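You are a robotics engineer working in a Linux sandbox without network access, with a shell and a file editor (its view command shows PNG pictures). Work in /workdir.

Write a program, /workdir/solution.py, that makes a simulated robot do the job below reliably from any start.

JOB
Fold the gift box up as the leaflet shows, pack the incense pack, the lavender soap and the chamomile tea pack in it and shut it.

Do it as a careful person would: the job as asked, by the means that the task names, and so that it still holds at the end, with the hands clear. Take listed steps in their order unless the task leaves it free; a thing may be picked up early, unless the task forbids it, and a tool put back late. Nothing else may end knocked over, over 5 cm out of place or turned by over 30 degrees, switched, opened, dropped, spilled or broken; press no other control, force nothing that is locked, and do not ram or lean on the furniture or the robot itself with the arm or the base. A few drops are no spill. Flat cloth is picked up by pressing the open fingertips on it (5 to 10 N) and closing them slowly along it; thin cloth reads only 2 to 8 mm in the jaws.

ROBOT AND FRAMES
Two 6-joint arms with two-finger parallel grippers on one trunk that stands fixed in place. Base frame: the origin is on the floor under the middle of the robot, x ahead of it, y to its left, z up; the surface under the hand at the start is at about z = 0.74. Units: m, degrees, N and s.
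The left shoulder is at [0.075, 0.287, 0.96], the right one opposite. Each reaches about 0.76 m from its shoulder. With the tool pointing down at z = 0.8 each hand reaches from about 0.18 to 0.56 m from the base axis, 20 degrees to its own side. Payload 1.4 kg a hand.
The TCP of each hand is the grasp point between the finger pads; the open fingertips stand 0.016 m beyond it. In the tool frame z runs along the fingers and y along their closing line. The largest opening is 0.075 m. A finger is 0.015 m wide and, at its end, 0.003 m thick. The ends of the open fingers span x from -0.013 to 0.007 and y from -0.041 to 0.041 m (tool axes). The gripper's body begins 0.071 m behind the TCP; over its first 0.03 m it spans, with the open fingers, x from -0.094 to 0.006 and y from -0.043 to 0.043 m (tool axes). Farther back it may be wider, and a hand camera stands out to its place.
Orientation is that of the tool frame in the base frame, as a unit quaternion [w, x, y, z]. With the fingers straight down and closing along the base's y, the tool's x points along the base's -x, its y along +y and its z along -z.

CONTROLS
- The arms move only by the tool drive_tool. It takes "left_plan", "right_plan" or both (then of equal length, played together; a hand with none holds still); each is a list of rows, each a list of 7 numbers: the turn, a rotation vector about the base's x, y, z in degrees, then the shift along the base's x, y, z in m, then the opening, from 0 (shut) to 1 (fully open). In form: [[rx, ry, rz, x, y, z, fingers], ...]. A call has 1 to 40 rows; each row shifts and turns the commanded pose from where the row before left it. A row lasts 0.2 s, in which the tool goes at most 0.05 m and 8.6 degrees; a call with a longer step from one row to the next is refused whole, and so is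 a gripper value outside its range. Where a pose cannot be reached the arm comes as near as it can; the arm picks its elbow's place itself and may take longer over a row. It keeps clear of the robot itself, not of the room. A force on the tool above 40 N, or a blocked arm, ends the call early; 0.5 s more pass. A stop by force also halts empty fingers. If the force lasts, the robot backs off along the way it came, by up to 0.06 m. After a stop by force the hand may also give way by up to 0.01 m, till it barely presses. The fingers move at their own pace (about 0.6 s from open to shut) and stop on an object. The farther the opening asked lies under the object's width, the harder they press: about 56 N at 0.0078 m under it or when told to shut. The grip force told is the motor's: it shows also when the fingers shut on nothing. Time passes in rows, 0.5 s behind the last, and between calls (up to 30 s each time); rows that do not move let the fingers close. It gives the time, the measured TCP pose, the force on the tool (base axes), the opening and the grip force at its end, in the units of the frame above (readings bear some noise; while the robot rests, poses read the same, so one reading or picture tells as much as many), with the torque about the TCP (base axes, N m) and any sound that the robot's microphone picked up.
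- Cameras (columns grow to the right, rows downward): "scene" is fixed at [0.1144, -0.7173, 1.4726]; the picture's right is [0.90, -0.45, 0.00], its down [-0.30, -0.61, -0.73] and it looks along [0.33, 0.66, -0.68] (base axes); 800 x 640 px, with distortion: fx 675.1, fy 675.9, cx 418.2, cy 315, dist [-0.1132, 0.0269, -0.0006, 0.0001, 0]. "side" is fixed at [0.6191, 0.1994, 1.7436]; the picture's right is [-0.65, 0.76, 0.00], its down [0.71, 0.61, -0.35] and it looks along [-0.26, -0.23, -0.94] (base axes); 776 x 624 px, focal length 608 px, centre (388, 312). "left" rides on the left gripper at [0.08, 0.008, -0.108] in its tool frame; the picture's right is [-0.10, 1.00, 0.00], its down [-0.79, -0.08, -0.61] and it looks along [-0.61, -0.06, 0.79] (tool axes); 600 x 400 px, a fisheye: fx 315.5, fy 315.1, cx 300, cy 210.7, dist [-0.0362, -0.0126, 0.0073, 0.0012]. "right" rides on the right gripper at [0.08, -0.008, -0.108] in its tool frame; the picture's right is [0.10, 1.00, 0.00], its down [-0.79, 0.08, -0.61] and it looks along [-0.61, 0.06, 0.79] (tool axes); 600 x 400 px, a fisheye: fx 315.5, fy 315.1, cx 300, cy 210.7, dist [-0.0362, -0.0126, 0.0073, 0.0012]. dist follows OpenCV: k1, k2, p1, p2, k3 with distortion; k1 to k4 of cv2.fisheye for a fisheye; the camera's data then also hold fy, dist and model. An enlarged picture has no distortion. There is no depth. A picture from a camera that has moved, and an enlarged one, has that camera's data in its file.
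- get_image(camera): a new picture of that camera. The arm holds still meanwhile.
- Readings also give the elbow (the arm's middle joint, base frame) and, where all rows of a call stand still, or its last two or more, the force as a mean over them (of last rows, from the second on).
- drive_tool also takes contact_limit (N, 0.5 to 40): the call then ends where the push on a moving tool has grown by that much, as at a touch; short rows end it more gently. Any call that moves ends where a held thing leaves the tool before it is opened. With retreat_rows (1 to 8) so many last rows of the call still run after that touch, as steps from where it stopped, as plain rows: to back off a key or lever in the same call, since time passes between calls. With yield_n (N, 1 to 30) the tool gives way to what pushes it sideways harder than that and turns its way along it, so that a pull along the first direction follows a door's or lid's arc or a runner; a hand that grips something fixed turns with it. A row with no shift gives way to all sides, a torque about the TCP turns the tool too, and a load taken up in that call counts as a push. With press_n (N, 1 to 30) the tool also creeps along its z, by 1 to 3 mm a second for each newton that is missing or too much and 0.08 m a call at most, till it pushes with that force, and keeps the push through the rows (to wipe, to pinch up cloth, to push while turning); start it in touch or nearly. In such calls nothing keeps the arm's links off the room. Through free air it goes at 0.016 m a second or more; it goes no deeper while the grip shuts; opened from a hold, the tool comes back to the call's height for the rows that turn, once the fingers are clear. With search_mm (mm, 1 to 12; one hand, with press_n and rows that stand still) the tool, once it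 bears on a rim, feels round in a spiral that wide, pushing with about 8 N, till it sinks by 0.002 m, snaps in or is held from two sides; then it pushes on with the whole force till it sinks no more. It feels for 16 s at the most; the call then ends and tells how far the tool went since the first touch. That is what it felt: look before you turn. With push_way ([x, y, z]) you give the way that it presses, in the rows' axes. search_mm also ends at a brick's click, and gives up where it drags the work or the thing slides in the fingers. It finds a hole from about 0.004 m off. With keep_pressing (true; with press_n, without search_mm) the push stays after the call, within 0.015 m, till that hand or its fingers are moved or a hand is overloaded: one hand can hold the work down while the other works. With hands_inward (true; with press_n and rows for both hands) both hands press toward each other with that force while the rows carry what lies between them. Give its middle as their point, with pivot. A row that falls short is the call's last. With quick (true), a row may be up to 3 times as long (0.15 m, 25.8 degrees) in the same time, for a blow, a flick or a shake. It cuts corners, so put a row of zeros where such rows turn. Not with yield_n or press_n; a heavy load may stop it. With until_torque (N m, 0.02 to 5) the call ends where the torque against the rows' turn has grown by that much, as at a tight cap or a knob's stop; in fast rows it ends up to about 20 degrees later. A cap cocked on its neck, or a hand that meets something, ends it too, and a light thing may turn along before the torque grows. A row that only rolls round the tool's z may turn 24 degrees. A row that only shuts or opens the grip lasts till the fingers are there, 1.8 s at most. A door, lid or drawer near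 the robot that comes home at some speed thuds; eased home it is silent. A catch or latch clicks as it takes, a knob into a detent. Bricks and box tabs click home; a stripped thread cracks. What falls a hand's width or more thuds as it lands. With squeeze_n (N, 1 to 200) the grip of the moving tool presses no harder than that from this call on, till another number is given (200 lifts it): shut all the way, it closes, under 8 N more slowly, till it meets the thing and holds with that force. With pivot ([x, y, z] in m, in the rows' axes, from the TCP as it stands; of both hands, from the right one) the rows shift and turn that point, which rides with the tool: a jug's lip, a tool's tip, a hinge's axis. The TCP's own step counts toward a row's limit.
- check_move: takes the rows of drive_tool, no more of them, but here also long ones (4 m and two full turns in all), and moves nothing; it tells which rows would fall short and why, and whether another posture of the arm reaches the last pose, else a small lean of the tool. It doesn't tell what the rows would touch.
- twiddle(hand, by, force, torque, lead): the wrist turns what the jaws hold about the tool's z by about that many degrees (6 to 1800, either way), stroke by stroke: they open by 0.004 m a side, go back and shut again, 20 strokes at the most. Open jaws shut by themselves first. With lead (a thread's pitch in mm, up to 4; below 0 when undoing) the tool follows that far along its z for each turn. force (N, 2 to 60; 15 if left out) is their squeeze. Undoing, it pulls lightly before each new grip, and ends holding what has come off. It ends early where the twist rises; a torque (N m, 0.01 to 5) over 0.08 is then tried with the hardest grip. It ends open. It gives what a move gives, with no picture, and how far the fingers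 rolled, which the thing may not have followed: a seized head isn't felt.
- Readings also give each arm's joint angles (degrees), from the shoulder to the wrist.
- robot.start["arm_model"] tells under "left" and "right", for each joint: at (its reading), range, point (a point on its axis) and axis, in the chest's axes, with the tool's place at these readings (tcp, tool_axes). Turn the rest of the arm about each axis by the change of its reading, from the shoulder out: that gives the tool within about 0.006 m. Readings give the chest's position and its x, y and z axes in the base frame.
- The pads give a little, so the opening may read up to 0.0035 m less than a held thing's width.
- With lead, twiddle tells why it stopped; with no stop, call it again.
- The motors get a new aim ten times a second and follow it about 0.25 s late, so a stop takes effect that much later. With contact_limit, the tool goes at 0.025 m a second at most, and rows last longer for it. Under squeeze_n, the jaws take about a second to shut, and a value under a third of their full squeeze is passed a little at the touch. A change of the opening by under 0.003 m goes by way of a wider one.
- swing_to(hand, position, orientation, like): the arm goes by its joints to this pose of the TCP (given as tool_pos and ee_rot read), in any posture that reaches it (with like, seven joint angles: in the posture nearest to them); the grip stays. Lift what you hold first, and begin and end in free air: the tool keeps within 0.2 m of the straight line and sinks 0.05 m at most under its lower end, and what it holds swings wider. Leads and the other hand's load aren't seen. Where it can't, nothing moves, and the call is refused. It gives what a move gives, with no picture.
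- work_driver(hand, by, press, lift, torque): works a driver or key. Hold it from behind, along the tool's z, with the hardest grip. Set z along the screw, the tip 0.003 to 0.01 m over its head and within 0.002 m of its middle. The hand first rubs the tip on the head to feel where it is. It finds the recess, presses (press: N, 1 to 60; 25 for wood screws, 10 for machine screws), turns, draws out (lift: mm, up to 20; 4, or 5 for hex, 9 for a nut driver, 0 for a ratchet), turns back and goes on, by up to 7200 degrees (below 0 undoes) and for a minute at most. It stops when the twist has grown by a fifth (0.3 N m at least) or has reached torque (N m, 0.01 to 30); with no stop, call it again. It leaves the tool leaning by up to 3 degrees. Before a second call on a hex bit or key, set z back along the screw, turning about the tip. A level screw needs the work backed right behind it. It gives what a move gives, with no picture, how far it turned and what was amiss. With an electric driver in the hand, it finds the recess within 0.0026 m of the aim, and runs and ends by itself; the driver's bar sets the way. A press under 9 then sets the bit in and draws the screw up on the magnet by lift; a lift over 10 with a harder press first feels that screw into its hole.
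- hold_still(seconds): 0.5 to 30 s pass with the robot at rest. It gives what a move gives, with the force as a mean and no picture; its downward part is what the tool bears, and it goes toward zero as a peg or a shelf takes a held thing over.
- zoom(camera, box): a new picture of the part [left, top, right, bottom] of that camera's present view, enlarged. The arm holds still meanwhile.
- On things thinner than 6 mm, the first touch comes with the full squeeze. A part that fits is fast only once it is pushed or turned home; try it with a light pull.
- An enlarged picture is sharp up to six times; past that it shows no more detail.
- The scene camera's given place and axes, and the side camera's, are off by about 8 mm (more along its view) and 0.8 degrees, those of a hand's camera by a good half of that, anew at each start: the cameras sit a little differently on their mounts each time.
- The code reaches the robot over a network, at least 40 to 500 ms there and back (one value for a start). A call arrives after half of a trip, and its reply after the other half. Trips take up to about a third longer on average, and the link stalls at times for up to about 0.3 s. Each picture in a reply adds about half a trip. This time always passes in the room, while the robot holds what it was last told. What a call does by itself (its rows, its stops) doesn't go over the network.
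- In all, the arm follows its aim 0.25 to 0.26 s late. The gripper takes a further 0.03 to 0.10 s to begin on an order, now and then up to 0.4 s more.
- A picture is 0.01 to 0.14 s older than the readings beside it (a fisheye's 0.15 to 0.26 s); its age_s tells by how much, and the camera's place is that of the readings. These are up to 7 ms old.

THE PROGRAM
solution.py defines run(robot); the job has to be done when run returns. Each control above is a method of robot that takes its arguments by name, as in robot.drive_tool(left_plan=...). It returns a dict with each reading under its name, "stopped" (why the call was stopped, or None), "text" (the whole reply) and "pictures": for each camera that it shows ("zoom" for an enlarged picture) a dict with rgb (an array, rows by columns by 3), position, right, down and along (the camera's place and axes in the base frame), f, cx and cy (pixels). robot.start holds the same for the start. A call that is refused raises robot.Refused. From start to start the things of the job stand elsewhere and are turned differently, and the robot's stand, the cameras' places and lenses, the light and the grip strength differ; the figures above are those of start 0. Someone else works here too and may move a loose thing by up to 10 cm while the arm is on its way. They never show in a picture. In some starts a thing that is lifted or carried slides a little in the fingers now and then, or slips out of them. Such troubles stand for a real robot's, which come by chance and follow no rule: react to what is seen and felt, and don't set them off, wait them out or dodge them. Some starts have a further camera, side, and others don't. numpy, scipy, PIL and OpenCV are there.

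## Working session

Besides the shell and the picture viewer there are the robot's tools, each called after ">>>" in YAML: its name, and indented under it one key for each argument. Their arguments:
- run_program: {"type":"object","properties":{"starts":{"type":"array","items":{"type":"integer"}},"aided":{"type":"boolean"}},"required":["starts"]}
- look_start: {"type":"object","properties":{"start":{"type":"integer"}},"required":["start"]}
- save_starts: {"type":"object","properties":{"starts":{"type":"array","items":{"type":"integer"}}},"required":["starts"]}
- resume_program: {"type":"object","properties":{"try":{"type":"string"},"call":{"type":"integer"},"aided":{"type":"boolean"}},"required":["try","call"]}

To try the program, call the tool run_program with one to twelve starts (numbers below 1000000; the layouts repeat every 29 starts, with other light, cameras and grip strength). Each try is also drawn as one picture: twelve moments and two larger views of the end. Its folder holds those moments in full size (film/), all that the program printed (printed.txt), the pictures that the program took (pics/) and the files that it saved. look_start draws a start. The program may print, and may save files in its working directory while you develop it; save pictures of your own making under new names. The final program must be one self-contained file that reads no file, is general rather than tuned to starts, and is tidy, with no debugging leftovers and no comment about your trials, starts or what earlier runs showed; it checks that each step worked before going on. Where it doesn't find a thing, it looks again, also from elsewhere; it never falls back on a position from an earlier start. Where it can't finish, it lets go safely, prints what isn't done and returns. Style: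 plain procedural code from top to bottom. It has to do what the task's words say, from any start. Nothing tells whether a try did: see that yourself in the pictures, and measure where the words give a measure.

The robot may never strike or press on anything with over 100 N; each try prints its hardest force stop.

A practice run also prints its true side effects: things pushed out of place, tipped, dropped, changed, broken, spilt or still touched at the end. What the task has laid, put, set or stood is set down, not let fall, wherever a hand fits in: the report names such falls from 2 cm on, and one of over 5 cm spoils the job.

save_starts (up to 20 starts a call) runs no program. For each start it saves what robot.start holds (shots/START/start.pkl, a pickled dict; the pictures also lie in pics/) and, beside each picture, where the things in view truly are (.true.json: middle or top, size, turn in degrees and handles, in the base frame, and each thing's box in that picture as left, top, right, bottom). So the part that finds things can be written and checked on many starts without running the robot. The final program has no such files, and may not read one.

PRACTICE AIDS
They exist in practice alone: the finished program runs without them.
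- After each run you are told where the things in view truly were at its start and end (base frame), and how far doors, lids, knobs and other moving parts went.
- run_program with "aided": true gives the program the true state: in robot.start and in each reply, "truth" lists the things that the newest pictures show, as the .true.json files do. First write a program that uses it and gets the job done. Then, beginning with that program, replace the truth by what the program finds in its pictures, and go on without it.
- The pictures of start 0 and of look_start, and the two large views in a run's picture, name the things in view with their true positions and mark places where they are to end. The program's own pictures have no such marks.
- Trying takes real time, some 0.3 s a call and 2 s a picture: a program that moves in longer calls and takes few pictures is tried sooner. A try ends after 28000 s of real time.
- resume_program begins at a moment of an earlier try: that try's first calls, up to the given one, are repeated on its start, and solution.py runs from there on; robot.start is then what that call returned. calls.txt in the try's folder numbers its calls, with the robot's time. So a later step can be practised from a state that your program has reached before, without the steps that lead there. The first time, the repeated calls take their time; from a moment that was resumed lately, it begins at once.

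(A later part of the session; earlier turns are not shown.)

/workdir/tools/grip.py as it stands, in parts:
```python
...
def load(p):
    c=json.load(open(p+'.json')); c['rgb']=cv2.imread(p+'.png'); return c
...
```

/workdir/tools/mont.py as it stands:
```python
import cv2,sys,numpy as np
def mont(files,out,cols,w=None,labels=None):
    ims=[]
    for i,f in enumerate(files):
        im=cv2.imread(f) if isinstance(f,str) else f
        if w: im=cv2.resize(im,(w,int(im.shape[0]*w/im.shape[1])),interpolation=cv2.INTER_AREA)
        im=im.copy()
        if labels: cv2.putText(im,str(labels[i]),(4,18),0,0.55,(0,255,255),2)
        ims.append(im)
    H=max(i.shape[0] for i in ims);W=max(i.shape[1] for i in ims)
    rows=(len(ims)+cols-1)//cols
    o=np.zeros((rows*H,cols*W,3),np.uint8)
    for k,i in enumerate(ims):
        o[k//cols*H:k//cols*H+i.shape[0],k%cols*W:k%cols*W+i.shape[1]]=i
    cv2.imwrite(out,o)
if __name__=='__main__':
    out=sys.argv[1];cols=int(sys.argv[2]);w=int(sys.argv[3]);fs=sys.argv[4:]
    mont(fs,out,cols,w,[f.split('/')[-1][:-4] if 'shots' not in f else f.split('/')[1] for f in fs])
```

>>> run_program:
  starts: [63,92,121,150,179,208]
  aided: true

```text
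start 63: the program ran to its end; ended at 617 s after 247 calls; force stops 0; side effects: none; picture: runs/055_start63/film.png
truly, at the start (base frame, m): gift box middle [0.361, -0.039, 0.741], turned 6.0 degrees; incense pack middle [0.547, -0.284, 0.75], turned -116.0 degrees; gift box inside top [0.361, -0.037, 0.743], turned 6.0 degrees; lavender soap middle [0.608, 0.24, 0.75], turned -173.0 degrees; chamomile tea pack middle [0.499, 0.307, 0.75], turned -33.0 degrees; gift box front wall middle [0.371, -0.144, 0.741], turned to -0.0 degrees (shut 90.0, open 0.0); gift box left front ear middle [0.257, -0.157, 0.741], turned to -0.0 degrees (shut 90.0, open 0.0); gift box left side middle [0.246, -0.051, 0.741], turned to 0.0 degrees (shut 90.0, open 0.0); gift box wall top middle [0.374, -0.172, 0.741], turned to -0.0 degrees (shut 90.0, open 0.0); gift box inner wall middle [0.377, -0.198, 0.741], turned to 0.0 degrees (shut 90.0, open 0.0); gift box right front ear middle [0.487, -0.135, 0.741], turned to -0.0 degrees (shut 90.0, open 0.0); gift box back wall middle [0.35, 0.066, 0.741], turned to -0.0 degrees (shut 90.0, open 0.0); gift box left back ear middle [0.236, 0.054, 0.741], turned to 0.0 degrees (shut 90.0, open 0.0); gift box right side middle [0.476, -0.028, 0.741], turned to 0.0 degrees (shut 90.0, open 0.0); gift box right back ear middle [0.465, 0.077, 0.741], turned to 0.0 degrees (shut 90.0, open 0.0); gift box lid flap middle [0.331, 0.262, 0.741], turned to 0.0 degrees (shut 90.0, open 0.0)
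truly, at the end (base frame, m): gift box middle [0.338, -0.162, 0.741], turned -11.0 degrees; incense pack middle [0.378, -0.073, 0.759], turned -178.0 degrees; gift box inside top [0.338, -0.16, 0.743], turned -11.0 degrees; lavender soap middle [0.408, -0.155, 0.753], turned 79.0 degrees; chamomile tea pack middle [0.552, 0.277, 0.75], turned -31.0 degrees; gift box inner wall middle [0.32, -0.253, 0.795], turned to 55.5 degrees (shut 90.0, open 0.0); gift box wall top middle [0.316, -0.274, 0.78], turned to 47.2 degrees (shut 90.0, open 0.0); gift box left front ear middle [0.258, -0.227, 0.769], turned to 87.3 degrees (shut 90.0, open 0.0); gift box front wall middle [0.319, -0.258, 0.759], turned to 47.1 degrees (shut 90.0, open 0.0); gift box right front ear middle [0.406, -0.251, 0.778], turned to 97.1 degrees (shut 90.0, open 0.0); gift box left side middle [0.245, -0.144, 0.765], turned to 82.9 degrees (shut 90.0, open 0.0); gift box lid flap middle [0.39, 0.105, 0.807], turned to 86.5 degrees (shut 90.0, open 0.0); gift box right side middle [0.442, -0.182, 0.76], turned to 50.9 degrees (shut 90.0, open 0.0); gift box left back ear middle [0.286, -0.064, 0.768], turned to 72.4 degrees (shut 90.0, open 0.0); gift box left lid wing middle [0.288, 0.053, 0.785], turned to 81.4 degrees (shut 90.0, open 0.0); gift box right back ear middle [0.437, -0.1, 0.777], turned to 88.3 degrees (shut 90.0, open 0.0)
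truly, parts that move: gift box front wall turns from 90 (shut) to 0 (open) degrees: -0 at the start, -3.8 to 90.6 on the way, 47.1 at the end; gift box left front ear turns from 90 (shut) to 0 (open) degrees: -0 at the start, -29.8 to 147.9 on the way, 87.3 at the end; gift box left side turns from 90 (shut) to 0 (open) degrees: 0 at the start, 0 to 148.7 on the way, 82.9 at the end; gift box wall top turns from 90 (shut) to 0 (open) degrees: -0 at the start, -0.1 to 97.4 on the way, 47.2 at the end; gift box inner wall turns from 90 (shut) to 0 (open) degrees: 0 at the start, 0 to 108.9 on the way, 55.5 at the end; gift box right front ear turns from 90 (shut) to 0 (open) degrees: -0 at the start, -27.8 to 149.8 on the way, 97.1 at the end; gift box back wall turns from 90 (shut) to 0 (open) degrees: -0 at the start, -1.7 to 42.9 on the way, 4.1 at the end; gift box left back ear turns from 90 (shut) to 0 (open) degrees: 0 at the start, -30.4 to 147.6 on the way, 72.4 at the end
616 {'side-': 82.9, 'side+': 50.9, 'ear-': 87.3, 'ear+': 97.1, 'rear-': 72.4, 'rear+': 88.3, 'front': 47.1, 'top': 47.2, 'inner': 55.5, 'wing-': 81.4, 'flap': 86.5}

start 92: the program ran to its end; ended at 377 s after 149 calls; force stops 0; side effects: gift box front is still touched; gift box inner is still touched; picture: runs/055_start92/film.png
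truly, at the start (base frame, m): gift box middle [0.361, -0.039, 0.741], turned 6.0 degrees; incense pack middle [0.547, -0.284, 0.75], turned -116.0 degrees; gift box inside top [0.361, -0.037, 0.743], turned 6.0 degrees; lavender soap middle [0.608, 0.24, 0.75], turned -173.0 degrees; chamomile tea pack middle [0.499, 0.307, 0.75], turned -33.0 degrees; gift box front wall middle [0.371, -0.144, 0.741], turned to -0.0 degrees (shut 90.0, open 0.0); gift box left side middle [0.246, -0.051, 0.741], turned to 0.0 degrees (shut 90.0, open 0.0); gift box left front ear middle [0.257, -0.157, 0.741], turned to -0.0 degrees (shut 90.0, open 0.0); gift box wall top middle [0.374, -0.172, 0.741], turned to -0.0 degrees (shut 90.0, open 0.0); gift box inner wall middle [0.377, -0.198, 0.741], turned to 0.0 degrees (shut 90.0, open 0.0); gift box back wall middle [0.35, 0.066, 0.741], turned to -0.0 degrees (shut 90.0, open 0.0); gift box left back ear middle [0.236, 0.054, 0.741], turned to 0.0 degrees (shut 90.0, open 0.0); gift box right side middle [0.476, -0.028, 0.741], turned to 0.0 degrees (shut 90.0, open 0.0); gift box right front ear middle [0.487, -0.135, 0.741], turned to -0.0 degrees (shut 90.0, open 0.0); gift box right back ear middle [0.465, 0.077, 0.741], turned to 0.0 degrees (shut 90.0, open 0.0); gift box lid middle [0.34, 0.166, 0.741], turned to 0.0 degrees (shut 90.0, open 0.0)
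truly, at the end (base frame, m): gift box middle [0.386, -0.111, 0.743], turned 14.0 degrees; incense pack middle [0.547, -0.284, 0.75], turned -116.0 degrees; gift box inside top [0.385, -0.109, 0.744], turned 14.0 degrees; lavender soap middle [0.608, 0.24, 0.75], turned -173.0 degrees; chamomile tea pack middle [0.499, 0.307, 0.75], turned -33.0 degrees; gift box front wall middle [0.405, -0.19, 0.767], turned to 89.6 degrees (shut 90.0, open 0.0); gift box inner wall middle [0.404, -0.184, 0.768], turned to 98.5 degrees (shut 90.0, open 0.0); gift box wall top middle [0.404, -0.187, 0.791], turned to 82.1 degrees (shut 90.0, open 0.0); gift box left front ear middle [0.344, -0.202, 0.767], turned to 89.6 degrees (shut 90.0, open 0.0); gift box lid flap middle [0.315, 0.175, 0.802], turned to 0.2 degrees (shut 90.0, open 0.0); gift box right front ear middle [0.465, -0.172, 0.768], turned to 89.6 degrees (shut 90.0, open 0.0); gift box left side middle [0.297, -0.133, 0.766], turned to 89.9 degrees (shut 90.0, open 0.0); gift box right side middle [0.475, -0.089, 0.768], turned to 89.5 degrees (shut 90.0, open 0.0); gift box lid middle [0.337, 0.085, 0.777], turned to -0.6 degrees (shut 90.0, open 0.0); gift box left back ear middle [0.304, -0.05, 0.766], turned to 87.9 degrees (shut 90.0, open 0.0); gift box right back ear middle [0.429, -0.018, 0.767], turned to 86.0 degrees (shut 90.0, open 0.0)
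truly, parts that move: gift box front wall turns from 90 (shut) to 0 (open) degrees: -0 at the start, -0.6 to 90.6 on the way, 89.6 at the end; gift box left side turns from 90 (shut) to 0 (open) degrees: 0 at the start, 0 to 148.7 on the way, 89.9 at the end; gift box left front ear turns from 90 (shut) to 0 (open) degrees: -0 at the start, -30 to 146.5 on the way, 89.6 at the end; gift box wall top turns from 90 (shut) to 0 (open) degrees: -0 at the start, -0.2 to 97.9 on the way, 82.1 at the end; gift box inner wall turns from 90 (shut) to 0 (open) degrees: 0 at the start, 0 to 107.7 on the way, 98.5 at the end; gift box back wall turns from 90 (shut) to 0 (open) degrees: -0 at the start, -1.7 to 41.5 on the way, 16 at the end; gift box left back ear turns from 90 (shut) to 0 (open) degrees: 0 at the start, -30.6 to 149.7 on the way, 87.9 at the end; gift box right side turns from 90 (shut) to 0 (open) degrees: 0 at the start, 0 to 148.2 on the way, 89.5 at the end
377 ABORT

start 121: the program ran to its end; ended at 601 s after 248 calls; force stops 0; side effects: none; picture: runs/055_start121/film.png
truly, at the start (base frame, m): gift box middle [0.361, -0.039, 0.741], turned 6.0 degrees; incense pack middle [0.547, -0.284, 0.75], turned -116.0 degrees; gift box inside top [0.361, -0.037, 0.743], turned 6.0 degrees; lavender soap middle [0.608, 0.24, 0.75], turned -173.0 degrees; chamomile tea pack middle [0.499, 0.307, 0.75], turned -33.0 degrees; gift box lid middle [0.34, 0.166, 0.741], turned to 0.0 degrees (shut 90.0, open 0.0); gift box left lid wing middle [0.235, 0.159, 0.741], turned to 0.0 degrees (shut 90.0, open 0.0); gift box back wall middle [0.35, 0.066, 0.741], turned to -0.0 degrees (shut 90.0, open 0.0); gift box front wall middle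 [0.371, -0.144, 0.741], turned to -0.0 degrees (shut 90.0, open 0.0); gift box left side middle [0.246, -0.051, 0.741], turned to 0.0 degrees (shut 90.0, open 0.0); gift box left front ear middle [0.257, -0.157, 0.741], turned to -0.0 degrees (shut 90.0, open 0.0); gift box wall top middle [0.374, -0.172, 0.741], turned to -0.0 degrees (shut 90.0, open 0.0); gift box left back ear middle [0.236, 0.054, 0.741], turned to 0.0 degrees (shut 90.0, open 0.0); gift box inner wall middle [0.377, -0.198, 0.741], turned to 0.0 degrees (shut 90.0, open 0.0); gift box lid flap middle [0.331, 0.262, 0.741], turned to 0.0 degrees (shut 90.0, open 0.0); gift box right lid wing middle [0.445, 0.18, 0.741], turned to 0.0 degrees (shut 90.0, open 0.0)
truly, at the end (base frame, m): gift box middle [0.387, -0.157, 0.741], turned 9.0 degrees; incense pack middle [0.379, -0.107, 0.753], turned -167.0 degrees; gift box inside top [0.387, -0.155, 0.743], turned 9.0 degrees; lavender soap middle [0.427, -0.17, 0.753], turned 100.0 degrees; chamomile tea pack middle [0.346, -0.173, 0.753], turned -82.0 degrees; gift box left front ear middle [0.337, -0.244, 0.766], turned to 89.9 degrees (shut 90.0, open 0.0); gift box wall top middle [0.399, -0.235, 0.79], turned to 79.7 degrees (shut 90.0, open 0.0); gift box left side middle [0.296, -0.172, 0.766], turned to 88.6 degrees (shut 90.0, open 0.0); gift box front wall middle [0.4, -0.238, 0.766], turned to 89.5 degrees (shut 90.0, open 0.0); gift box inner wall middle [0.399, -0.231, 0.767], turned to 99.3 degrees (shut 90.0, open 0.0); gift box left lid wing middle [0.275, -0.044, 0.856], turned to 72.4 degrees (shut 90.0, open 0.0); gift box left back ear middle [0.31, -0.088, 0.766], turned to 86.2 degrees (shut 90.0, open 0.0); gift box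 lid flap middle [0.36, 0.013, 0.937], turned to 27.0 degrees (shut 90.0, open 0.0); gift box lid middle [0.364, -0.015, 0.847], turned to 21.5 degrees (shut 90.0, open 0.0); gift box right side middle [0.478, -0.143, 0.766], turned to 88.6 degrees (shut 90.0, open 0.0); gift box back wall middle [0.371, -0.06, 0.759], turned to 46.0 degrees (shut 90.0, open 0.0)
truly, parts that move: gift box lid turns from 90 (shut) to 0 (open) degrees: 0 at the start, -0.6 to 42.5 on the way, 21.5 at the end; gift box left lid wing turns from 90 (shut) to 0 (open) degrees: 0 at the start, -1 to 136.6 on the way, 72.4 at the end; gift box back wall turns from 90 (shut) to 0 (open) degrees: -0 at the start, -2.8 to 90.6 on the way, 46 at the end; gift box front wall turns from 90 (shut) to 0 (open) degrees: -0 at the start, -6.3 to 90.6 on the way, 89.5 at the end; gift box left side turns from 90 (shut) to 0 (open) degrees: 0 at the start, 0 to 147.9 on the way, 88.6 at the end; gift box left front ear turns from 90 (shut) to 0 (open) degrees: -0 at the start, -27.8 to 149.6 on the way, 89.9 at the end; gift box wall top turns from 90 (shut) to 0 (open) degrees: -0 at the start, -0.2 to 98.2 on the way, 79.7 at the end; gift box left back ear turns from 90 (shut) to 0 (open) degrees: 0 at the start, -27.8 to 145.4 on the way, 86.2 at the end
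600 {'side-': 88.6, 'side+': 88.6, 'ear-': 89.9, 'ear+': 89.9, 'rear-': 86.2, 'front': 89.5, 'top': 79.7, 'inner': 99.3, 'lid': 21.5, 'wing-': 72.4, 'flap': 27.0}

start 150: the program ran to its end; ended at 677 s after 259 calls; force stops 0; side effects: none; picture: runs/055_start150/film.png
truly, at the start (base frame, m): gift box middle [0.361, -0.039, 0.741], turned 6.0 degrees; incense pack middle [0.547, -0.284, 0.75], turned -116.0 degrees; gift box inside top [0.361, -0.037, 0.743], turned 6.0 degrees; lavender soap middle [0.608, 0.24, 0.75], turned -173.0 degrees; chamomile tea pack middle [0.499, 0.307, 0.75], turned -33.0 degrees; gift box left front ear middle [0.257, -0.157, 0.741], turned to -0.0 degrees (shut 90.0, open 0.0); gift box front wall middle [0.371, -0.144, 0.741], turned to -0.0 degrees (shut 90.0, open 0.0); gift box wall top middle [0.374, -0.172, 0.741], turned to -0.0 degrees (shut 90.0, open 0.0); gift box inner wall middle [0.377, -0.198, 0.741], turned to 0.0 degrees (shut 90.0, open 0.0); gift box left side middle [0.246, -0.051, 0.741], turned to 0.0 degrees (shut 90.0, open 0.0); gift box right front ear middle [0.487, -0.135, 0.741], turned to -0.0 degrees (shut 90.0, open 0.0); gift box left back ear middle [0.236, 0.054, 0.741], turned to 0.0 degrees (shut 90.0, open 0.0); gift box lid flap middle [0.331, 0.262, 0.741], turned to 0.0 degrees (shut 90.0, open 0.0); gift box right side middle [0.476, -0.028, 0.741], turned to 0.0 degrees (shut 90.0, open 0.0); gift box back wall middle [0.35, 0.066, 0.741], turned to -0.0 degrees (shut 90.0, open 0.0); gift box right back ear middle [0.465, 0.077, 0.741], turned to 0.0 degrees (shut 90.0, open 0.0)
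truly, at the end (base frame, m): gift box middle [0.371, 0.001, 0.741], turned -6.0 degrees; incense pack middle [0.372, 0.047, 0.753], turned -176.0 degrees; gift box inside top [0.371, 0.003, 0.743], turned -6.0 degrees; lavender soap middle [0.403, -0.027, 0.753], turned 86.0 degrees; chamomile tea pack middle [0.318, -0.082, 0.8], turned -95.0 degrees; gift box lid flap middle [0.399, 0.278, 0.806], turned to 73.0 degrees (shut 90.0, open 0.0); gift box left lid wing middle [0.301, 0.211, 0.784], turned to 77.3 degrees (shut 90.0, open 0.0); gift box lid middle [0.392, 0.204, 0.766], turned to 9.5 degrees (shut 90.0, open 0.0); gift box wall top middle [0.359, -0.115, 0.777], turned to 57.9 degrees (shut 90.0, open 0.0); gift box inner wall middle [0.362, -0.091, 0.787], turned to 64.9 degrees (shut 90.0, open 0.0); gift box right lid wing middle [0.483, 0.193, 0.784], turned to 76.2 degrees (shut 90.0, open 0.0); gift box left back ear middle [0.315, 0.087, 0.766], turned to 87.1 degrees (shut 90.0, open 0.0); gift box front wall middle [0.361, -0.098, 0.758], turned to 42.2 degrees (shut 90.0, open 0.0); gift box left front ear middle [0.301, -0.071, 0.766], turned to 87.3 degrees (shut 90.0, open 0.0); gift box back wall middle [0.382, 0.106, 0.744], turned to 5.7 degrees (shut 90.0, open 0.0); gift box right front ear middle [0.426, -0.084, 0.766], turned to 88.4 degrees (shut 90.0, open 0.0)
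truly, parts that move: gift box left front ear turns from 90 (shut) to 0 (open) degrees: -0 at the start, -30.7 to 148.4 on the way, 87.3 at the end; gift box front wall turns from 90 (shut) to 0 (open) degrees: -0 at the start, -3.4 to 90.6 on the way, 42.2 at the end; gift box wall top turns from 90 (shut) to 0 (open) degrees: -0 at the start, -0.1 to 98.1 on the way, 57.9 at the end; gift box inner wall turns from 90 (shut) to 0 (open) degrees: 0 at the start, 0 to 110.7 on the way, 64.9 at the end; gift box left side turns from 90 (shut) to 0 (open) degrees: 0 at the start, 0 to 148.9 on the way, 89 at the end; gift box right front ear turns from 90 (shut) to 0 (open) degrees: -0 at the start, -26.8 to 148.4 on the way, 88.4 at the end; gift box left back ear turns from 90 (shut) to 0 (open) degrees: 0 at the start, -31.2 to 148 on the way, 87.1 at the end; gift box lid flap turns from 90 (shut) to 0 (open) degrees: 0 at the start, -0.6 to 123.7 on the way, 73 at the end
676 {'ear-': 87.3, 'ear+': 88.4, 'rear-': 87.1, 'front': 42.2, 'top': 57.9, 'inner': 64.9, 'back': 5.7, 'lid': 9.5, 'wing-': 77.3, 'wing+': 76.2, 'flap': 73.0}

start 179: the program ran to its end; ended at 476 s after 184 calls; force stops 0; side effects: gift box front is still touched; gift box inner is still touched; picture: runs/055_start179/film.png
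truly, at the start (base frame, m): gift box middle [0.361, -0.039, 0.741], turned 6.0 degrees; incense pack middle [0.547, -0.284, 0.75], turned -116.0 degrees; gift box inside top [0.361, -0.037, 0.743], turned 6.0 degrees; lavender soap middle [0.608, 0.24, 0.75], turned -173.0 degrees; chamomile tea pack middle [0.499, 0.307, 0.75], turned -33.0 degrees; gift box left front ear middle [0.257, -0.157, 0.741], turned to -0.0 degrees (shut 90.0, open 0.0); gift box front wall middle [0.371, -0.144, 0.741], turned to -0.0 degrees (shut 90.0, open 0.0); gift box wall top middle [0.374, -0.172, 0.741], turned to -0.0 degrees (shut 90.0, open 0.0); gift box left side middle [0.246, -0.051, 0.741], turned to 0.0 degrees (shut 90.0, open 0.0); gift box inner wall middle [0.377, -0.198, 0.741], turned to 0.0 degrees (shut 90.0, open 0.0); gift box right front ear middle [0.487, -0.135, 0.741], turned to -0.0 degrees (shut 90.0, open 0.0); gift box left back ear middle [0.236, 0.054, 0.741], turned to 0.0 degrees (shut 90.0, open 0.0); gift box right side middle [0.476, -0.028, 0.741], turned to 0.0 degrees (shut 90.0, open 0.0); gift box back wall middle [0.35, 0.066, 0.741], turned to -0.0 degrees (shut 90.0, open 0.0); gift box right back ear middle [0.465, 0.077, 0.741], turned to 0.0 degrees (shut 90.0, open 0.0); gift box lid flap middle [0.331, 0.262, 0.741], turned to 0.0 degrees (shut 90.0, open 0.0)
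truly, at the end (base frame, m): gift box middle [0.381, -0.112, 0.743], turned -4.0 degrees; incense pack middle [0.547, -0.284, 0.75], turned -116.0 degrees; gift box inside top [0.381, -0.111, 0.745], turned -4.0 degrees; lavender soap middle [0.608, 0.24, 0.75], turned -173.0 degrees; chamomile tea pack middle [0.499, 0.307, 0.75], turned -33.0 degrees; gift box front wall middle [0.375, -0.194, 0.768], turned to 89.9 degrees (shut 90.0, open 0.0); gift box inner wall middle [0.376, -0.187, 0.77], turned to 108.9 degrees (shut 90.0, open 0.0); gift box wall top middle [0.376, -0.19, 0.793], turned to 71.3 degrees (shut 90.0, open 0.0); gift box lid flap middle [0.395, 0.108, 0.913], turned to -1.3 degrees (shut 90.0, open 0.0); gift box left front ear middle [0.313, -0.187, 0.768], turned to 89.6 degrees (shut 90.0, open 0.0); gift box right front ear middle [0.438, -0.195, 0.767], turned to 89.6 degrees (shut 90.0, open 0.0); gift box left side middle [0.289, -0.106, 0.768], turned to 89.8 degrees (shut 90.0, open 0.0); gift box lid middle [0.391, 0.051, 0.836], turned to 12.9 degrees (shut 90.0, open 0.0); gift box right side middle [0.472, -0.118, 0.767], turned to 89.7 degrees (shut 90.0, open 0.0); gift box left lid wing middle [0.302, 0.044, 0.85], turned to 85.6 degrees (shut 90.0, open 0.0); gift box right lid wing middle [0.478, 0.032, 0.849], turned to 86.1 degrees (shut 90.0, open 0.0)
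truly, parts that move: gift box left front ear turns from 90 (shut) to 0 (open) degrees: -0 at the start, -28.3 to 149 on the way, 89.6 at the end; gift box front wall turns from 90 (shut) to 0 (open) degrees: -0 at the start, -3.3 to 90.7 on the way, 89.9 at the end; gift box wall top turns from 90 (shut) to 0 (open) degrees: -0 at the start, -0.2 to 97.9 on the way, 71.3 at the end; gift box left side turns from 90 (shut) to 0 (open) degrees: 0 at the start, 0 to 148.3 on the way, 89.8 at the end; gift box inner wall turns from 90 (shut) to 0 (open) degrees: 0 at the start, 0 to 109 on the way, 108.9 at the end; gift box right front ear turns from 90 (shut) to 0 (open) degrees: -0 at the start, -27.8 to 148.9 on the way, 89.6 at the end; gift box left back ear turns from 90 (shut) to 0 (open) degrees: 0 at the start, -28.9 to 148.2 on the way, 88 at the end; gift box right side turns from 90 (shut) to 0 (open) degrees: 0 at the start, 0 to 147.9 on the way, 89.7 at the end
476 ABORT

start 208: the program ran to its end; ended at 61 s after 48 calls; force stops 0; side effects: none; picture: runs/055_start208/film.png
truly, at the start (base frame, m): gift box middle [0.361, -0.039, 0.741], turned 6.0 degrees; incense pack middle [0.547, -0.284, 0.75], turned -116.0 degrees; gift box inside top [0.361, -0.037, 0.743], turned 6.0 degrees; lavender soap middle [0.608, 0.24, 0.75], turned -173.0 degrees; chamomile tea pack middle [0.499, 0.307, 0.75], turned -33.0 degrees; gift box left side middle [0.246, -0.051, 0.741], turned to 0.0 degrees (shut 90.0, open 0.0); gift box left front ear middle [0.257, -0.157, 0.741], turned to -0.0 degrees (shut 90.0, open 0.0); gift box front wall middle [0.371, -0.144, 0.741], turned to -0.0 degrees (shut 90.0, open 0.0); gift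 box left back ear middle [0.236, 0.054, 0.741], turned to 0.0 degrees (shut 90.0, open 0.0); gift box wall top middle [0.374, -0.172, 0.741], turned to -0.0 degrees (shut 90.0, open 0.0); gift box inner wall middle [0.377, -0.198, 0.741], turned to 0.0 degrees (shut 90.0, open 0.0); gift box back wall middle [0.35, 0.066, 0.741], turned to -0.0 degrees (shut 90.0, open 0.0); gift box right side middle [0.476, -0.028, 0.741], turned to 0.0 degrees (shut 90.0, open 0.0); gift box right front ear middle [0.487, -0.135, 0.741], turned to -0.0 degrees (shut 90.0, open 0.0); gift box lid flap middle [0.331, 0.262, 0.741], turned to 0.0 degrees (shut 90.0, open 0.0); gift box left lid wing middle [0.235, 0.159, 0.741], turned to 0.0 degrees (shut 90.0, open 0.0)
truly, at the end (base frame, m): gift box middle [0.356, -0.091, 0.741], turned 14.0 degrees; incense pack middle [0.547, -0.284, 0.75], turned -116.0 degrees; gift box inside top [0.356, -0.09, 0.743], turned 14.0 degrees; lavender soap middle [0.608, 0.24, 0.75], turned -173.0 degrees; chamomile tea pack middle [0.499, 0.307, 0.75], turned -33.0 degrees; gift box right front ear middle [0.495, -0.167, 0.742], turned to 0.1 degrees (shut 90.0, open 0.0); gift box inner wall middle [0.396, -0.246, 0.742], turned to -0.0 degrees (shut 90.0, open 0.0); gift box wall top middle [0.389, -0.22, 0.742], turned to 0.0 degrees (shut 90.0, open 0.0); gift box front wall middle [0.382, -0.194, 0.742], turned to 0.0 degrees (shut 90.0, open 0.0); gift box back wall middle [0.33, 0.011, 0.742], turned to 0.0 degrees (shut 90.0, open 0.0); gift box right side middle [0.468, -0.063, 0.742], turned to 0.2 degrees (shut 90.0, open 0.0); gift box lid middle [0.305, 0.109, 0.742], turned to -0.0 degrees (shut 90.0, open 0.0); gift box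 right back ear middle [0.442, 0.039, 0.742], turned to 0.2 degrees (shut 90.0, open 0.0); gift box right lid wing middle [0.407, 0.138, 0.742], turned to 0.1 degrees (shut 90.0, open 0.0); gift box left back ear middle [0.218, -0.018, 0.742], turned to 0.1 degrees (shut 90.0, open 0.0); gift box left lid wing middle [0.202, 0.086, 0.742], turned to 0.0 degrees (shut 90.0, open 0.0)
truly, parts that move: gift box left side turns from 90 (shut) to 0 (open) degrees: 0 at the start, 0 to 0.2 on the way, 0.2 at the end; gift box left front ear turns from 90 (shut) to 0 (open) degrees: -0 at the start, -0 to -0 on the way, 0 at the end; gift box front wall turns from 90 (shut) to 0 (open) degrees: -0 at the start, -0 to -0 on the way, 0 at the end; gift box left back ear turns from 90 (shut) to 0 (open) degrees: 0 at the start, 0 to 0.1 on the way, 0.1 at the end; gift box wall top turns from 90 (shut) to 0 (open) degrees: -0 at the start, -0 to -0 on the way, 0 at the end; gift box inner wall turns from 90 (shut) to 0 (open) degrees: 0 at the start, 0 to 0 on the way, -0 at the end; gift box back wall turns from 90 (shut) to 0 (open) degrees: -0 at the start, -0 to -0 on the way, 0 at the end; gift box right side turns from 90 (shut) to 0 (open) degrees: 0 at the start, 0 to 0.2 on the way, 0.2 at the end
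60 ABORT
```

```bash
cd /workdir; for d in runs/054*; do echo $d $(grep VAR $d/log.txt); tail -4 $d/log.txt | cut -c1-190; done
```

```text
runs/054*grep: runs/054*/log.txt: No such file or directory
tail: cannot open 'runs/054*/log.txt' for reading: No such file or directory
```

```bash
cd /workdir; f(){ sed -E 's/ T\[[^]]*\]//g; s/  +/ /g' | cut -c1-210; }; echo 121; grep -A60 ' flap ' runs/055_start121/log.txt | f; echo 63; grep -A8 ' flap ' runs/055_start63/log.txt | f; echo 92; tail -3 runs/055_start92/log.txt | f; echo 179; tail -3 runs/055_start179/log.txt | f; echo 208; tail -8 runs/055_start208/log.txt | f
```

```text
121
417 flap l e[-3 1 -1] a1 F[ 1 -2 1] w2.2 g57 tip[ -3 225 167] | box [369, -113, 743] y-3 t1 lid12.9 flap1.6
423 turned l e[-1 -5 -1] a3 F[0 1 1] w1.9 g57 tip[ -0 243 89] | box [370, -112, 743] y-3 t1 flap125.4
433 wait box [370, -112, 743] y-3 t1 
437 rel l e[-4 0 -3] a1 F[ 3 -3 -0] w23.9 g0 tip[-36 215 171] | box [370, -112, 743] y-3 t1 lid12.1 flap74.2
447 see r 47/58 rms0.38 d[-4. 3. -2.] t[-1. 3. -2.]
458 grip r e[ 1 3 -1] a1 F[ 3 -1 1] w29.1 g16 tip[ 167 -258 5] | box [369, -30, 741] y-3 t0 top78.9 inner100.1
462 see r 27/33 rms0.50 d[-5. -3. 0.] t[-1. 0. 4.]
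466 set r e[1 4 3] a1 F[-0 -0 2] w29.1 g17 tip[ 1 47 11] | box [369, -30, 741] y-3 t0 back22.1
468 [([0.373, 0.016, 0.753], -178.0)]
482 grip l e[-2 1 -1] a1 F[ 1 0 -0] w45.7 g16 tip[224 275 5] | box [369, -30, 741] y-3 t0 
487 see l 26/34 rms0.63 d[ 5. 0. -2.] t[-1. -2. 0.]
490 set l e[-3 0 -1] a1 F[-1 1 1] w45.6 g17 tip[ 36 -19 10] | box [369, -30, 741] y-3 t0 
495 [([0.406, -0.05, 0.753], 87.0)]
505 grip l e[-2 -0 -1] a1 F[ 0 1 -0] w48.9 g16 tip[113 339 4] | box [369, -30, 741] y-2 t0 
510 see l 50/52 rms0.54 d[10. -6. -4.] t[-1. 1. -0.]
514 set l e[-2 -2 15] a1 F[-0 0 5] w48.8 g17 tip[-36 -19 23] | box [369, -30, 741] y-2 t0 
519 [([0.328, -0.042, 0.753], -93.0)]
525 see r 46/51 rms0.47 d[ 4. 6. -1.] t[1. 1. 3.]
525 see l 54/57 rms0.43 d[5. 4. 2.] t[ 1. -3. -3.] back20.6(22) lid11.7(12)
529 wall r e[ 1 4 -0] a1 F[2 1 1] w8.8 g57 tip[ 0 -74 36] | box [368, -33, 742] y-2 t1 inner100.9
532 under l e[-4 -1 -0] a1 F[ 2 1 -1] w0.0 g39 tip[ -4 245 68] | box [368, -33, 742] y-1 t1 
536 up l e[-4 2 -1] a0 F[-1 1 0] w0.0 g39 tip[ -4 55 173] | box [368, -33, 743] y-1 t1 top79.9 lid25.0
539 horn r e[ 1 3 -2] a1 F[ 1 -0 2] w21.5 g0 tip[ 3 -71 36] | box [367, -36, 741] y-1 t0 inner99.2
541 36 l e[-2 0 5] a1 F[-1 2 1] w0.0 g39 tip[ -2 17 150] | box [367, -36, 741] y-1 t0 lid32.3
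542 44 l e[-1 -1 5] a1 F[-2 1 1] w0.0 g40 tip[ -1 5 140] | box [367, -36, 741] y-1 t0 lid39.9
543 52 l e[-1 4 15] a2 F[-2 6 6] w0.0 g40 tip[ -1 -0 137] | box [367, -37, 741] y0 t0 lid41.5
544 60 l e[ 2 4 27] a3 F[-3 8 9] w0.0 g39 tip[ 2 -9 136] | box [369, -45, 742] y1 t0 side-88.9 side+88.9 front90.4 wing-78.3 wing+79.0
547 25 l e[ 6 -2 38] a5 F[-3 8 13] w0.0 g39 tip[ 6 -21 136] r e[ 7 -12 -9] a4 F[ 2 -4 0] w18.7 g2 tip[ 9 -89 30] | box [372, -56, 742] y1 t1 wing-77.2 wing+77.9
547 lost 5 6 stopped in row 6 (right hand): the held thing left the tool; the comma
550 20 l e[ 8 -5 44] a5 F[-8 13 16] w0.0 g39 tip[ 8 -28 133] r e[ 9 -23 -11] a6 F[ 2 -5 -1] w14.4 g3 tip[ 11 -100 30] | box [374, -66, 741] y1 t0 wing+77.2 flap72.9
552 15 l e[10 -6 53] a6 F[-4 12 20] w0.0 g39 tip[ 10 -32 134] r e[ 10 -28 -10] a6 F[ 1 -11 -0] w12.8 g12 tip[ 13 -106 32] | box [376, -70, 741] y3 t0 front89.5 wing-76.5 flap77.5
554 8 l e[10 -3 65] a7 F[-8 17 25] w0.0 g39 tip[ 10 -32 133] r e[ 11 -28 -10] a5 F[ 2 -13 0] w12.8 g11 tip[ 14 -106 32] | box [376, -71, 741] y4 t0 lid42.5 flap79.4
558 out r e[-2 5 -1] a1 F[ 5 1 -0] w16.4 g0 tip[ -15 -119 126] | box [381, -93, 741] y0 t0 rear-89.8 back90.2 wing-75.0 wing+75.5 flap25.6
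562 press l e[ 28 -28 56] a11 F[-0 4 12] w0.0 g39 tip[ 29 -64 95] | box [389, -139, 741] y5 t0 rear+90.1 wing-73.0 wing+73.5 flap26.4
573 wait box [389, -139, 741] y5 t0 
576 lift l e[ 9 -4 4] a2 F[0 1 1] w0.0 g39 tip[ 10 -38 70] | box [389, -140, 741] y5 t0 lid33.7
580 off l e[ 1 -1 -7] a1 F[-1 -0 -1] w74.7 g0 tip[-131 358 217] | box [387, -157, 741] y9 t0 rear-86.2 lid21.5
600 wait box [387, -157, 741] y9 t0 
600 {'side-': 88.6, 'side+': 88.6, 'ear-': 89.9, 'ear+': 89.9, 'rear-': 86.2, 'front': 89.5, 'top': 79.7, 'inner': 99.3, 'lid': 21.5, 'wing-': 72.4, 'flap': 27.0}
63
429 flap l e[-3 1 -2] a2 F[ 0 1 -0] w2.1 g57 tip[ -3 225 167] | box [376, -109, 742] y-2 t0 lid12.4 flap0.4
434 turned l e[-1 -7 -2] a4 F[-2 1 1] w2.0 g57 tip[ -0 253 46] | box [377, -104, 743] y-3 t1 lid10.8 flap145.1
444 wait box [378, -104, 744] y-3 t1 
448 rel l e[-3 2 -3] a1 F[ 1 1 -1] w24.0 g0 tip[-35 238 135] | box [377, -106, 743] y-3 t0 flap86.5
459 see failed 8
470 grip r e[-2 5 -3] a1 F[-2 0 0] w29.0 g16 tip[ 173 -255 5] | box [330, -61, 741] y-12 t0 side+88.3 ear-87.6 ear+86.9 front51.7 top54.7 inner63.8 lid12.5
475 see failed 4
478 set r e[ 4 28 29] a5 F[-5 -2 8] w29.0 g16 tip[ 4 71 39] | box [333, -45, 790] y-12 t37 side+90.1 ear+88.5 rear-85.2 rear+85.7 back36.7
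481 [([0.37, 0.024, 0.761], -174.0)]
92
374 STOPPED None ["left (row 9: the arm would meet the robot's body; short by 0.004 m and 0.0 degrees)"]
377 under l e[0 0 0] a0 F[1 1 3] w0.0 g44 tip[ -2 350 37] | box [386, -111, 743] y14 t0 lid-0.6
377 ABORT
179
471 see l 20/23 rms0.42 d[ 2. -1. 0.] t[ 0. -0. -1.] back35.5(17) lid12.7(13)
476 flap l e[-3 -1 1] a1 F[-1 1 1] w0.2 g40 tip[ -3 235 159] | box [381, -112, 743] y-4 t0 
476 ABORT
208
5 see r 166/166 rms0.28 d[ 1. -5. 5.] t[ 2. -1. 4.]
16 dragged box [352, -94, 742] y12 t0 
30 down r e[ 1 0 10] a0 F[-3 1 5] w42.4 g0 tip[ 115 -141 3] | box [352, -94, 742] y12 t0 
40 down r e[ 1 -1 10] a0 F[-1 -0 5] w42.3 g0 tip[ 113 -143 4] | box [352, -94, 742] y12 t0 
48 down r e[ 4 -2 16] a1 F[-2 0 5] w42.8 g0 tip[ 117 -142 6] | box [352, -94, 742] y12 t0 
57 down r e[ 1 1 10] a1 F[-1 -0 4] w42.1 g0 tip[ 113 -143 4] | box [351, -94, 742] y12 t0 
60 pinch r e[-2 0 -3] a1 F[ 0 -0 -0] w0.0 g42 tip[ 110 -144 5] | box [356, -91, 741] y14 t0 
60 ABORT
```

```bash
cd /workdir; python3 tools/mont.py v/a.jpg 4 390 $(ls runs/055_start121/pics/*zoom.png | tail -10 | head -8)
```

```text
(no output)
```

View /workdir/v/a.jpg

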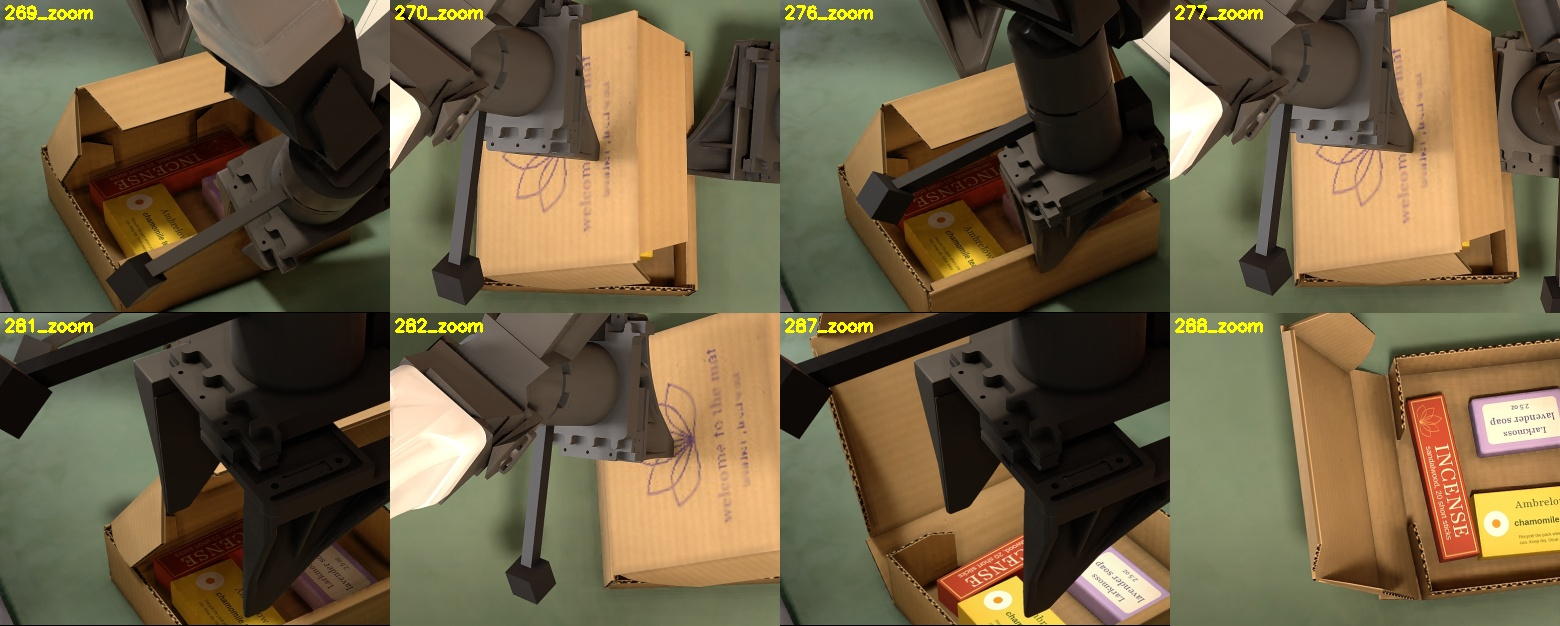

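```bash
cd /workdir; ls runs/055_start63/film runs/055_start150/film | tr '\n' ' '; f(){ sed -E 's/ T\[[^]]*\]//g; s/  +/ /g' | cut -c1-210; }; grep -A7 ' flap ' runs/055_start150/log.txt | f; grep -E ' (shut|open|wall|low) ' runs/055_start{63,150,121,92,179}/log.txt | f | cut -c10-; python3 - <<'E'
import pickle,sys,cv2
sys.path.insert(0,'tools'); from mont import mont
ims=[]
for s in(63,150):
    L=pickle.load(open(f'runs/055_start{s}/log.pkl','rb')); k=[i for i,e in enumerate(L) if e['true'].get('flap',0)>50][0]
    ims+=[L[k-1]['cam']['rgb'][...,::-1],L[k]['cam']['rgb'][...,::-1]]
mont(ims,'v/a.jpg',4,390,[0,1,2,3])
E
```

```text
runs/055_start150/film: 00_0s.png 01_26s.png 02_54s.png 03_79s.png 04_108s.png 05_137s.png 06_195s.png 07_252s.png 08_323s.png 09_405s.png 10_553s.png 11_677s.png  runs/055_start63/film: 00_0s.png 01_26s.png 02_51s.png 03_83s.png 04_108s.png 05_144s.png 06_189s.png 07_242s.png 08_308s.png 09_386s.png 10_500s.png 11_617s.png 477 flap l e[-5 1 -1] a2 F[-0 0 -0] w2.1 g57 tip[ -5 225 168] | box [385, -116, 742] y-3 t0 lid12.3 flap-0.6
483 turned l e[-3 -3 0] a3 F[0 2 1] w1.9 g57 tip[ -3 245 91] | box [386, -116, 742] y-4 t0 flap123.6
492 wait box [386, -116, 742] y-4 t0 
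497 rel l e[-4 2 -3] a1 F[ 1 -0 -1] w24.1 g0 tip[-36 216 171] | box [386, -116, 742] y-4 t0 flap73.2
510 see r 28/46 rms0.54 d[17. 25. -1.] t[-0. 1. 4.]
522 grip r e[ 3 2 -4] a1 F[1 1 2] w29.2 g17 tip[ 202 -214 4] | box [352, -65, 741] y-11 t0 ear-87.5 ear+87.3 front51.8 top53.7 inner63.6
526 see failed 4
530 set r e[1 0 4] a1 F[3 1 3] w29.2 g16 tip[-2 46 14] | box [353, -65, 741] y-11 t0 ear+88.2 rear-87.2 rear+84.9 back24.8
start63/log.txt:314 low r e[ 8 6 10] a1 F[-4 0 9] w32.8 g3 tip[ 8 -70 2] | box [371, -122, 741] y9 t0 ear-89.5 ear+89.5 front88.5 top96.4 inner54.1
start63/log.txt:321 shut r e[5 5 1] a1 F[ 0 -1 1] w8.5 g57 tip[ 6 -73 4] | box [370, -115, 744] y8 t2 front89.9 top71.9 inner108.3
start63/log.txt:324 open r e[4 5 1] a0 F[ 1 -0 1] w29.6 g0 tip[ 4 -74 4] | box [370, -116, 742] y7 t0 top69.7
start63/log.txt:326 wall l e[-4 1 -3] a2 F[-2 -1 -2] w75.1 g0 tip[-14 465 221] r e[-1 4 -3] a1 F[-0 -1 1] w8.1 g57 tip[ -1 -74 13] | box [370, -118, 743] y8 t1 top71.6
start63/log.txt:545 wall r e[ 1 6 -1] a1 F[-0 0 0] w0.0 g39 tip[ 1 -72 35] | box [328, -63, 741] y-12 t0 
start150/log.txt:354 low r e[12 5 10] a2 F[-1 -0 8] w30.3 g2 tip[ 12 -70 2] | box [380, -125, 741] y10 t0 ear-89.7 ear+89.7 top97.1 inner56.2
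start150/log.txt:362 shut r e[8 1 0] a1 F[-0 0 1] w8.6 g45 tip[ 8 -77 3] | box [377, -122, 745] y9 t3 top71.0 inner109.2 lid-1.8
start150/log.txt:365 open r e[ 7 1 -0] a1 F[-0 -1 1] w29.7 g0 tip[ 7 -77 3] | box [376, -121, 742] y9 t0 rear-87.2 front89.8 top69.6 lid0.0
start150/log.txt:368 wall l e[-4 -1 -3] a1 F[-1 -1 -2] w74.5 g0 tip[ 10 464 221] r e[ 3 0 -5] a1 F[ 1 -1 -1] w8.3 g57 tip[ 2 -78 11] | box [376, -124, 744] y10 t1 side-88.3 side+88.5 rear+87.4 inner110
start150/log.txt:601 wall r e[4 4 4] a1 F[ 1 -0 3] w0.3 g44 tip[ 3 -74 40] | box [370, -10, 741] y-5 t0 side-89.1 side+89.0 ear-87.4 ear+86.2 front37.8 top59.5 inner64.3
start121/log.txt:305 low r e[11 6 12] a2 F[-1 -0 9] w29.8 g2 tip[ 11 -70 4] | box [376, -117, 741] y6 t0 ear+89.7 top97.0 inner56.8
start121/log.txt:312 shut r e[9 4 4] a1 F[-2 -0 4] w8.2 g56 tip[ 9 -74 7] | box [374, -111, 744] y6 t2 top71.2 inner109.0
start121/log.txt:315 open r e[8 2 3] a1 F[0 0 3] w30.0 g0 tip[ 8 -76 6] | box [374, -110, 741] y6 t0 front89.6 top77.5 inner101.5
start121/log.txt:317 wall l e[-5 -1 -3] a1 F[ 1 -1 -0] w75.0 g0 tip[-35 457 221] r e[ 0 2 -4] a2 F[ 2 -1 0] w8.7 g57 tip[ -0 -76 12] | box [373, -115, 743] y6 t1 top78.9
start121/log.txt:529 wall r e[ 1 4 -0] a1 F[2 1 1] w8.8 g57 tip[ 0 -74 36] | box [368, -33, 742] y-2 t1 inner100.9
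start92/log.txt:341 low r e[ 9 6 11] a3 F[-0 1 8] w30.0 g1 tip[ 10 -69 3] | box [389, -109, 741] y15 t0 inner56.9
start92/log.txt:348 shut r e[7 1 1] a1 F[3 1 2] w8.5 g52 tip[ 7 -77 4] | box [388, -108, 743] y14 t1 top72.6 inner107.7
start92/log.txt:352 open r e[5 1 1] a1 F[ 0 -0 1] w29.8 g0 tip[ 5 -77 4] | box [388, -107, 742] y13 t0 front89.5 top80.1 inner98.9
start92/log.txt:355 wall l e[-5 -3 -3] a1 F[-3 -0 -2] w75.0 g0 tip[ -4 449 221] r e[ 1 -0 -4] a1 F[ 1 -0 0] w8.6 g57 tip[ 0 -78 12] | box [388, -110, 742] y13 t0 top81.5
start179/log.txt:352 low r e[ 8 5 12] a2 F[-4 -0 10] w30.3 g2 tip[ 9 -71 5] | box [372, -118, 741] y10 t0 ear-89.5 ear+89.5 front88.5 top96.5 inner57.1
start179/log.txt:359 shut r e[6 1 3] a1 F[1 1 3] w8.3 g57 tip[ 7 -77 7] | box [370, -114, 745] y9 t2 front89.9 top72.1 inner108.2 lid-1.1
start179/log.txt:363 open r e[ 5 -2 3] a1 F[ 2 -0 2] w30.4 g0 tip[ 5 -80 6] | box [369, -111, 741] y9 t0 top69.7 lid-0.0
start179/log.txt:366 wall l e[-2 -0 -0] a1 F[ 1 -2 2] w74.8 g0 tip[ 18 461 224] r e[-1 -0 -3] a1 F[ 1 -0 -1] w8.6 g57 tip[ -1 -79 12] | box [371, -117, 744] y10 t1 top71.4 back-1.1
```

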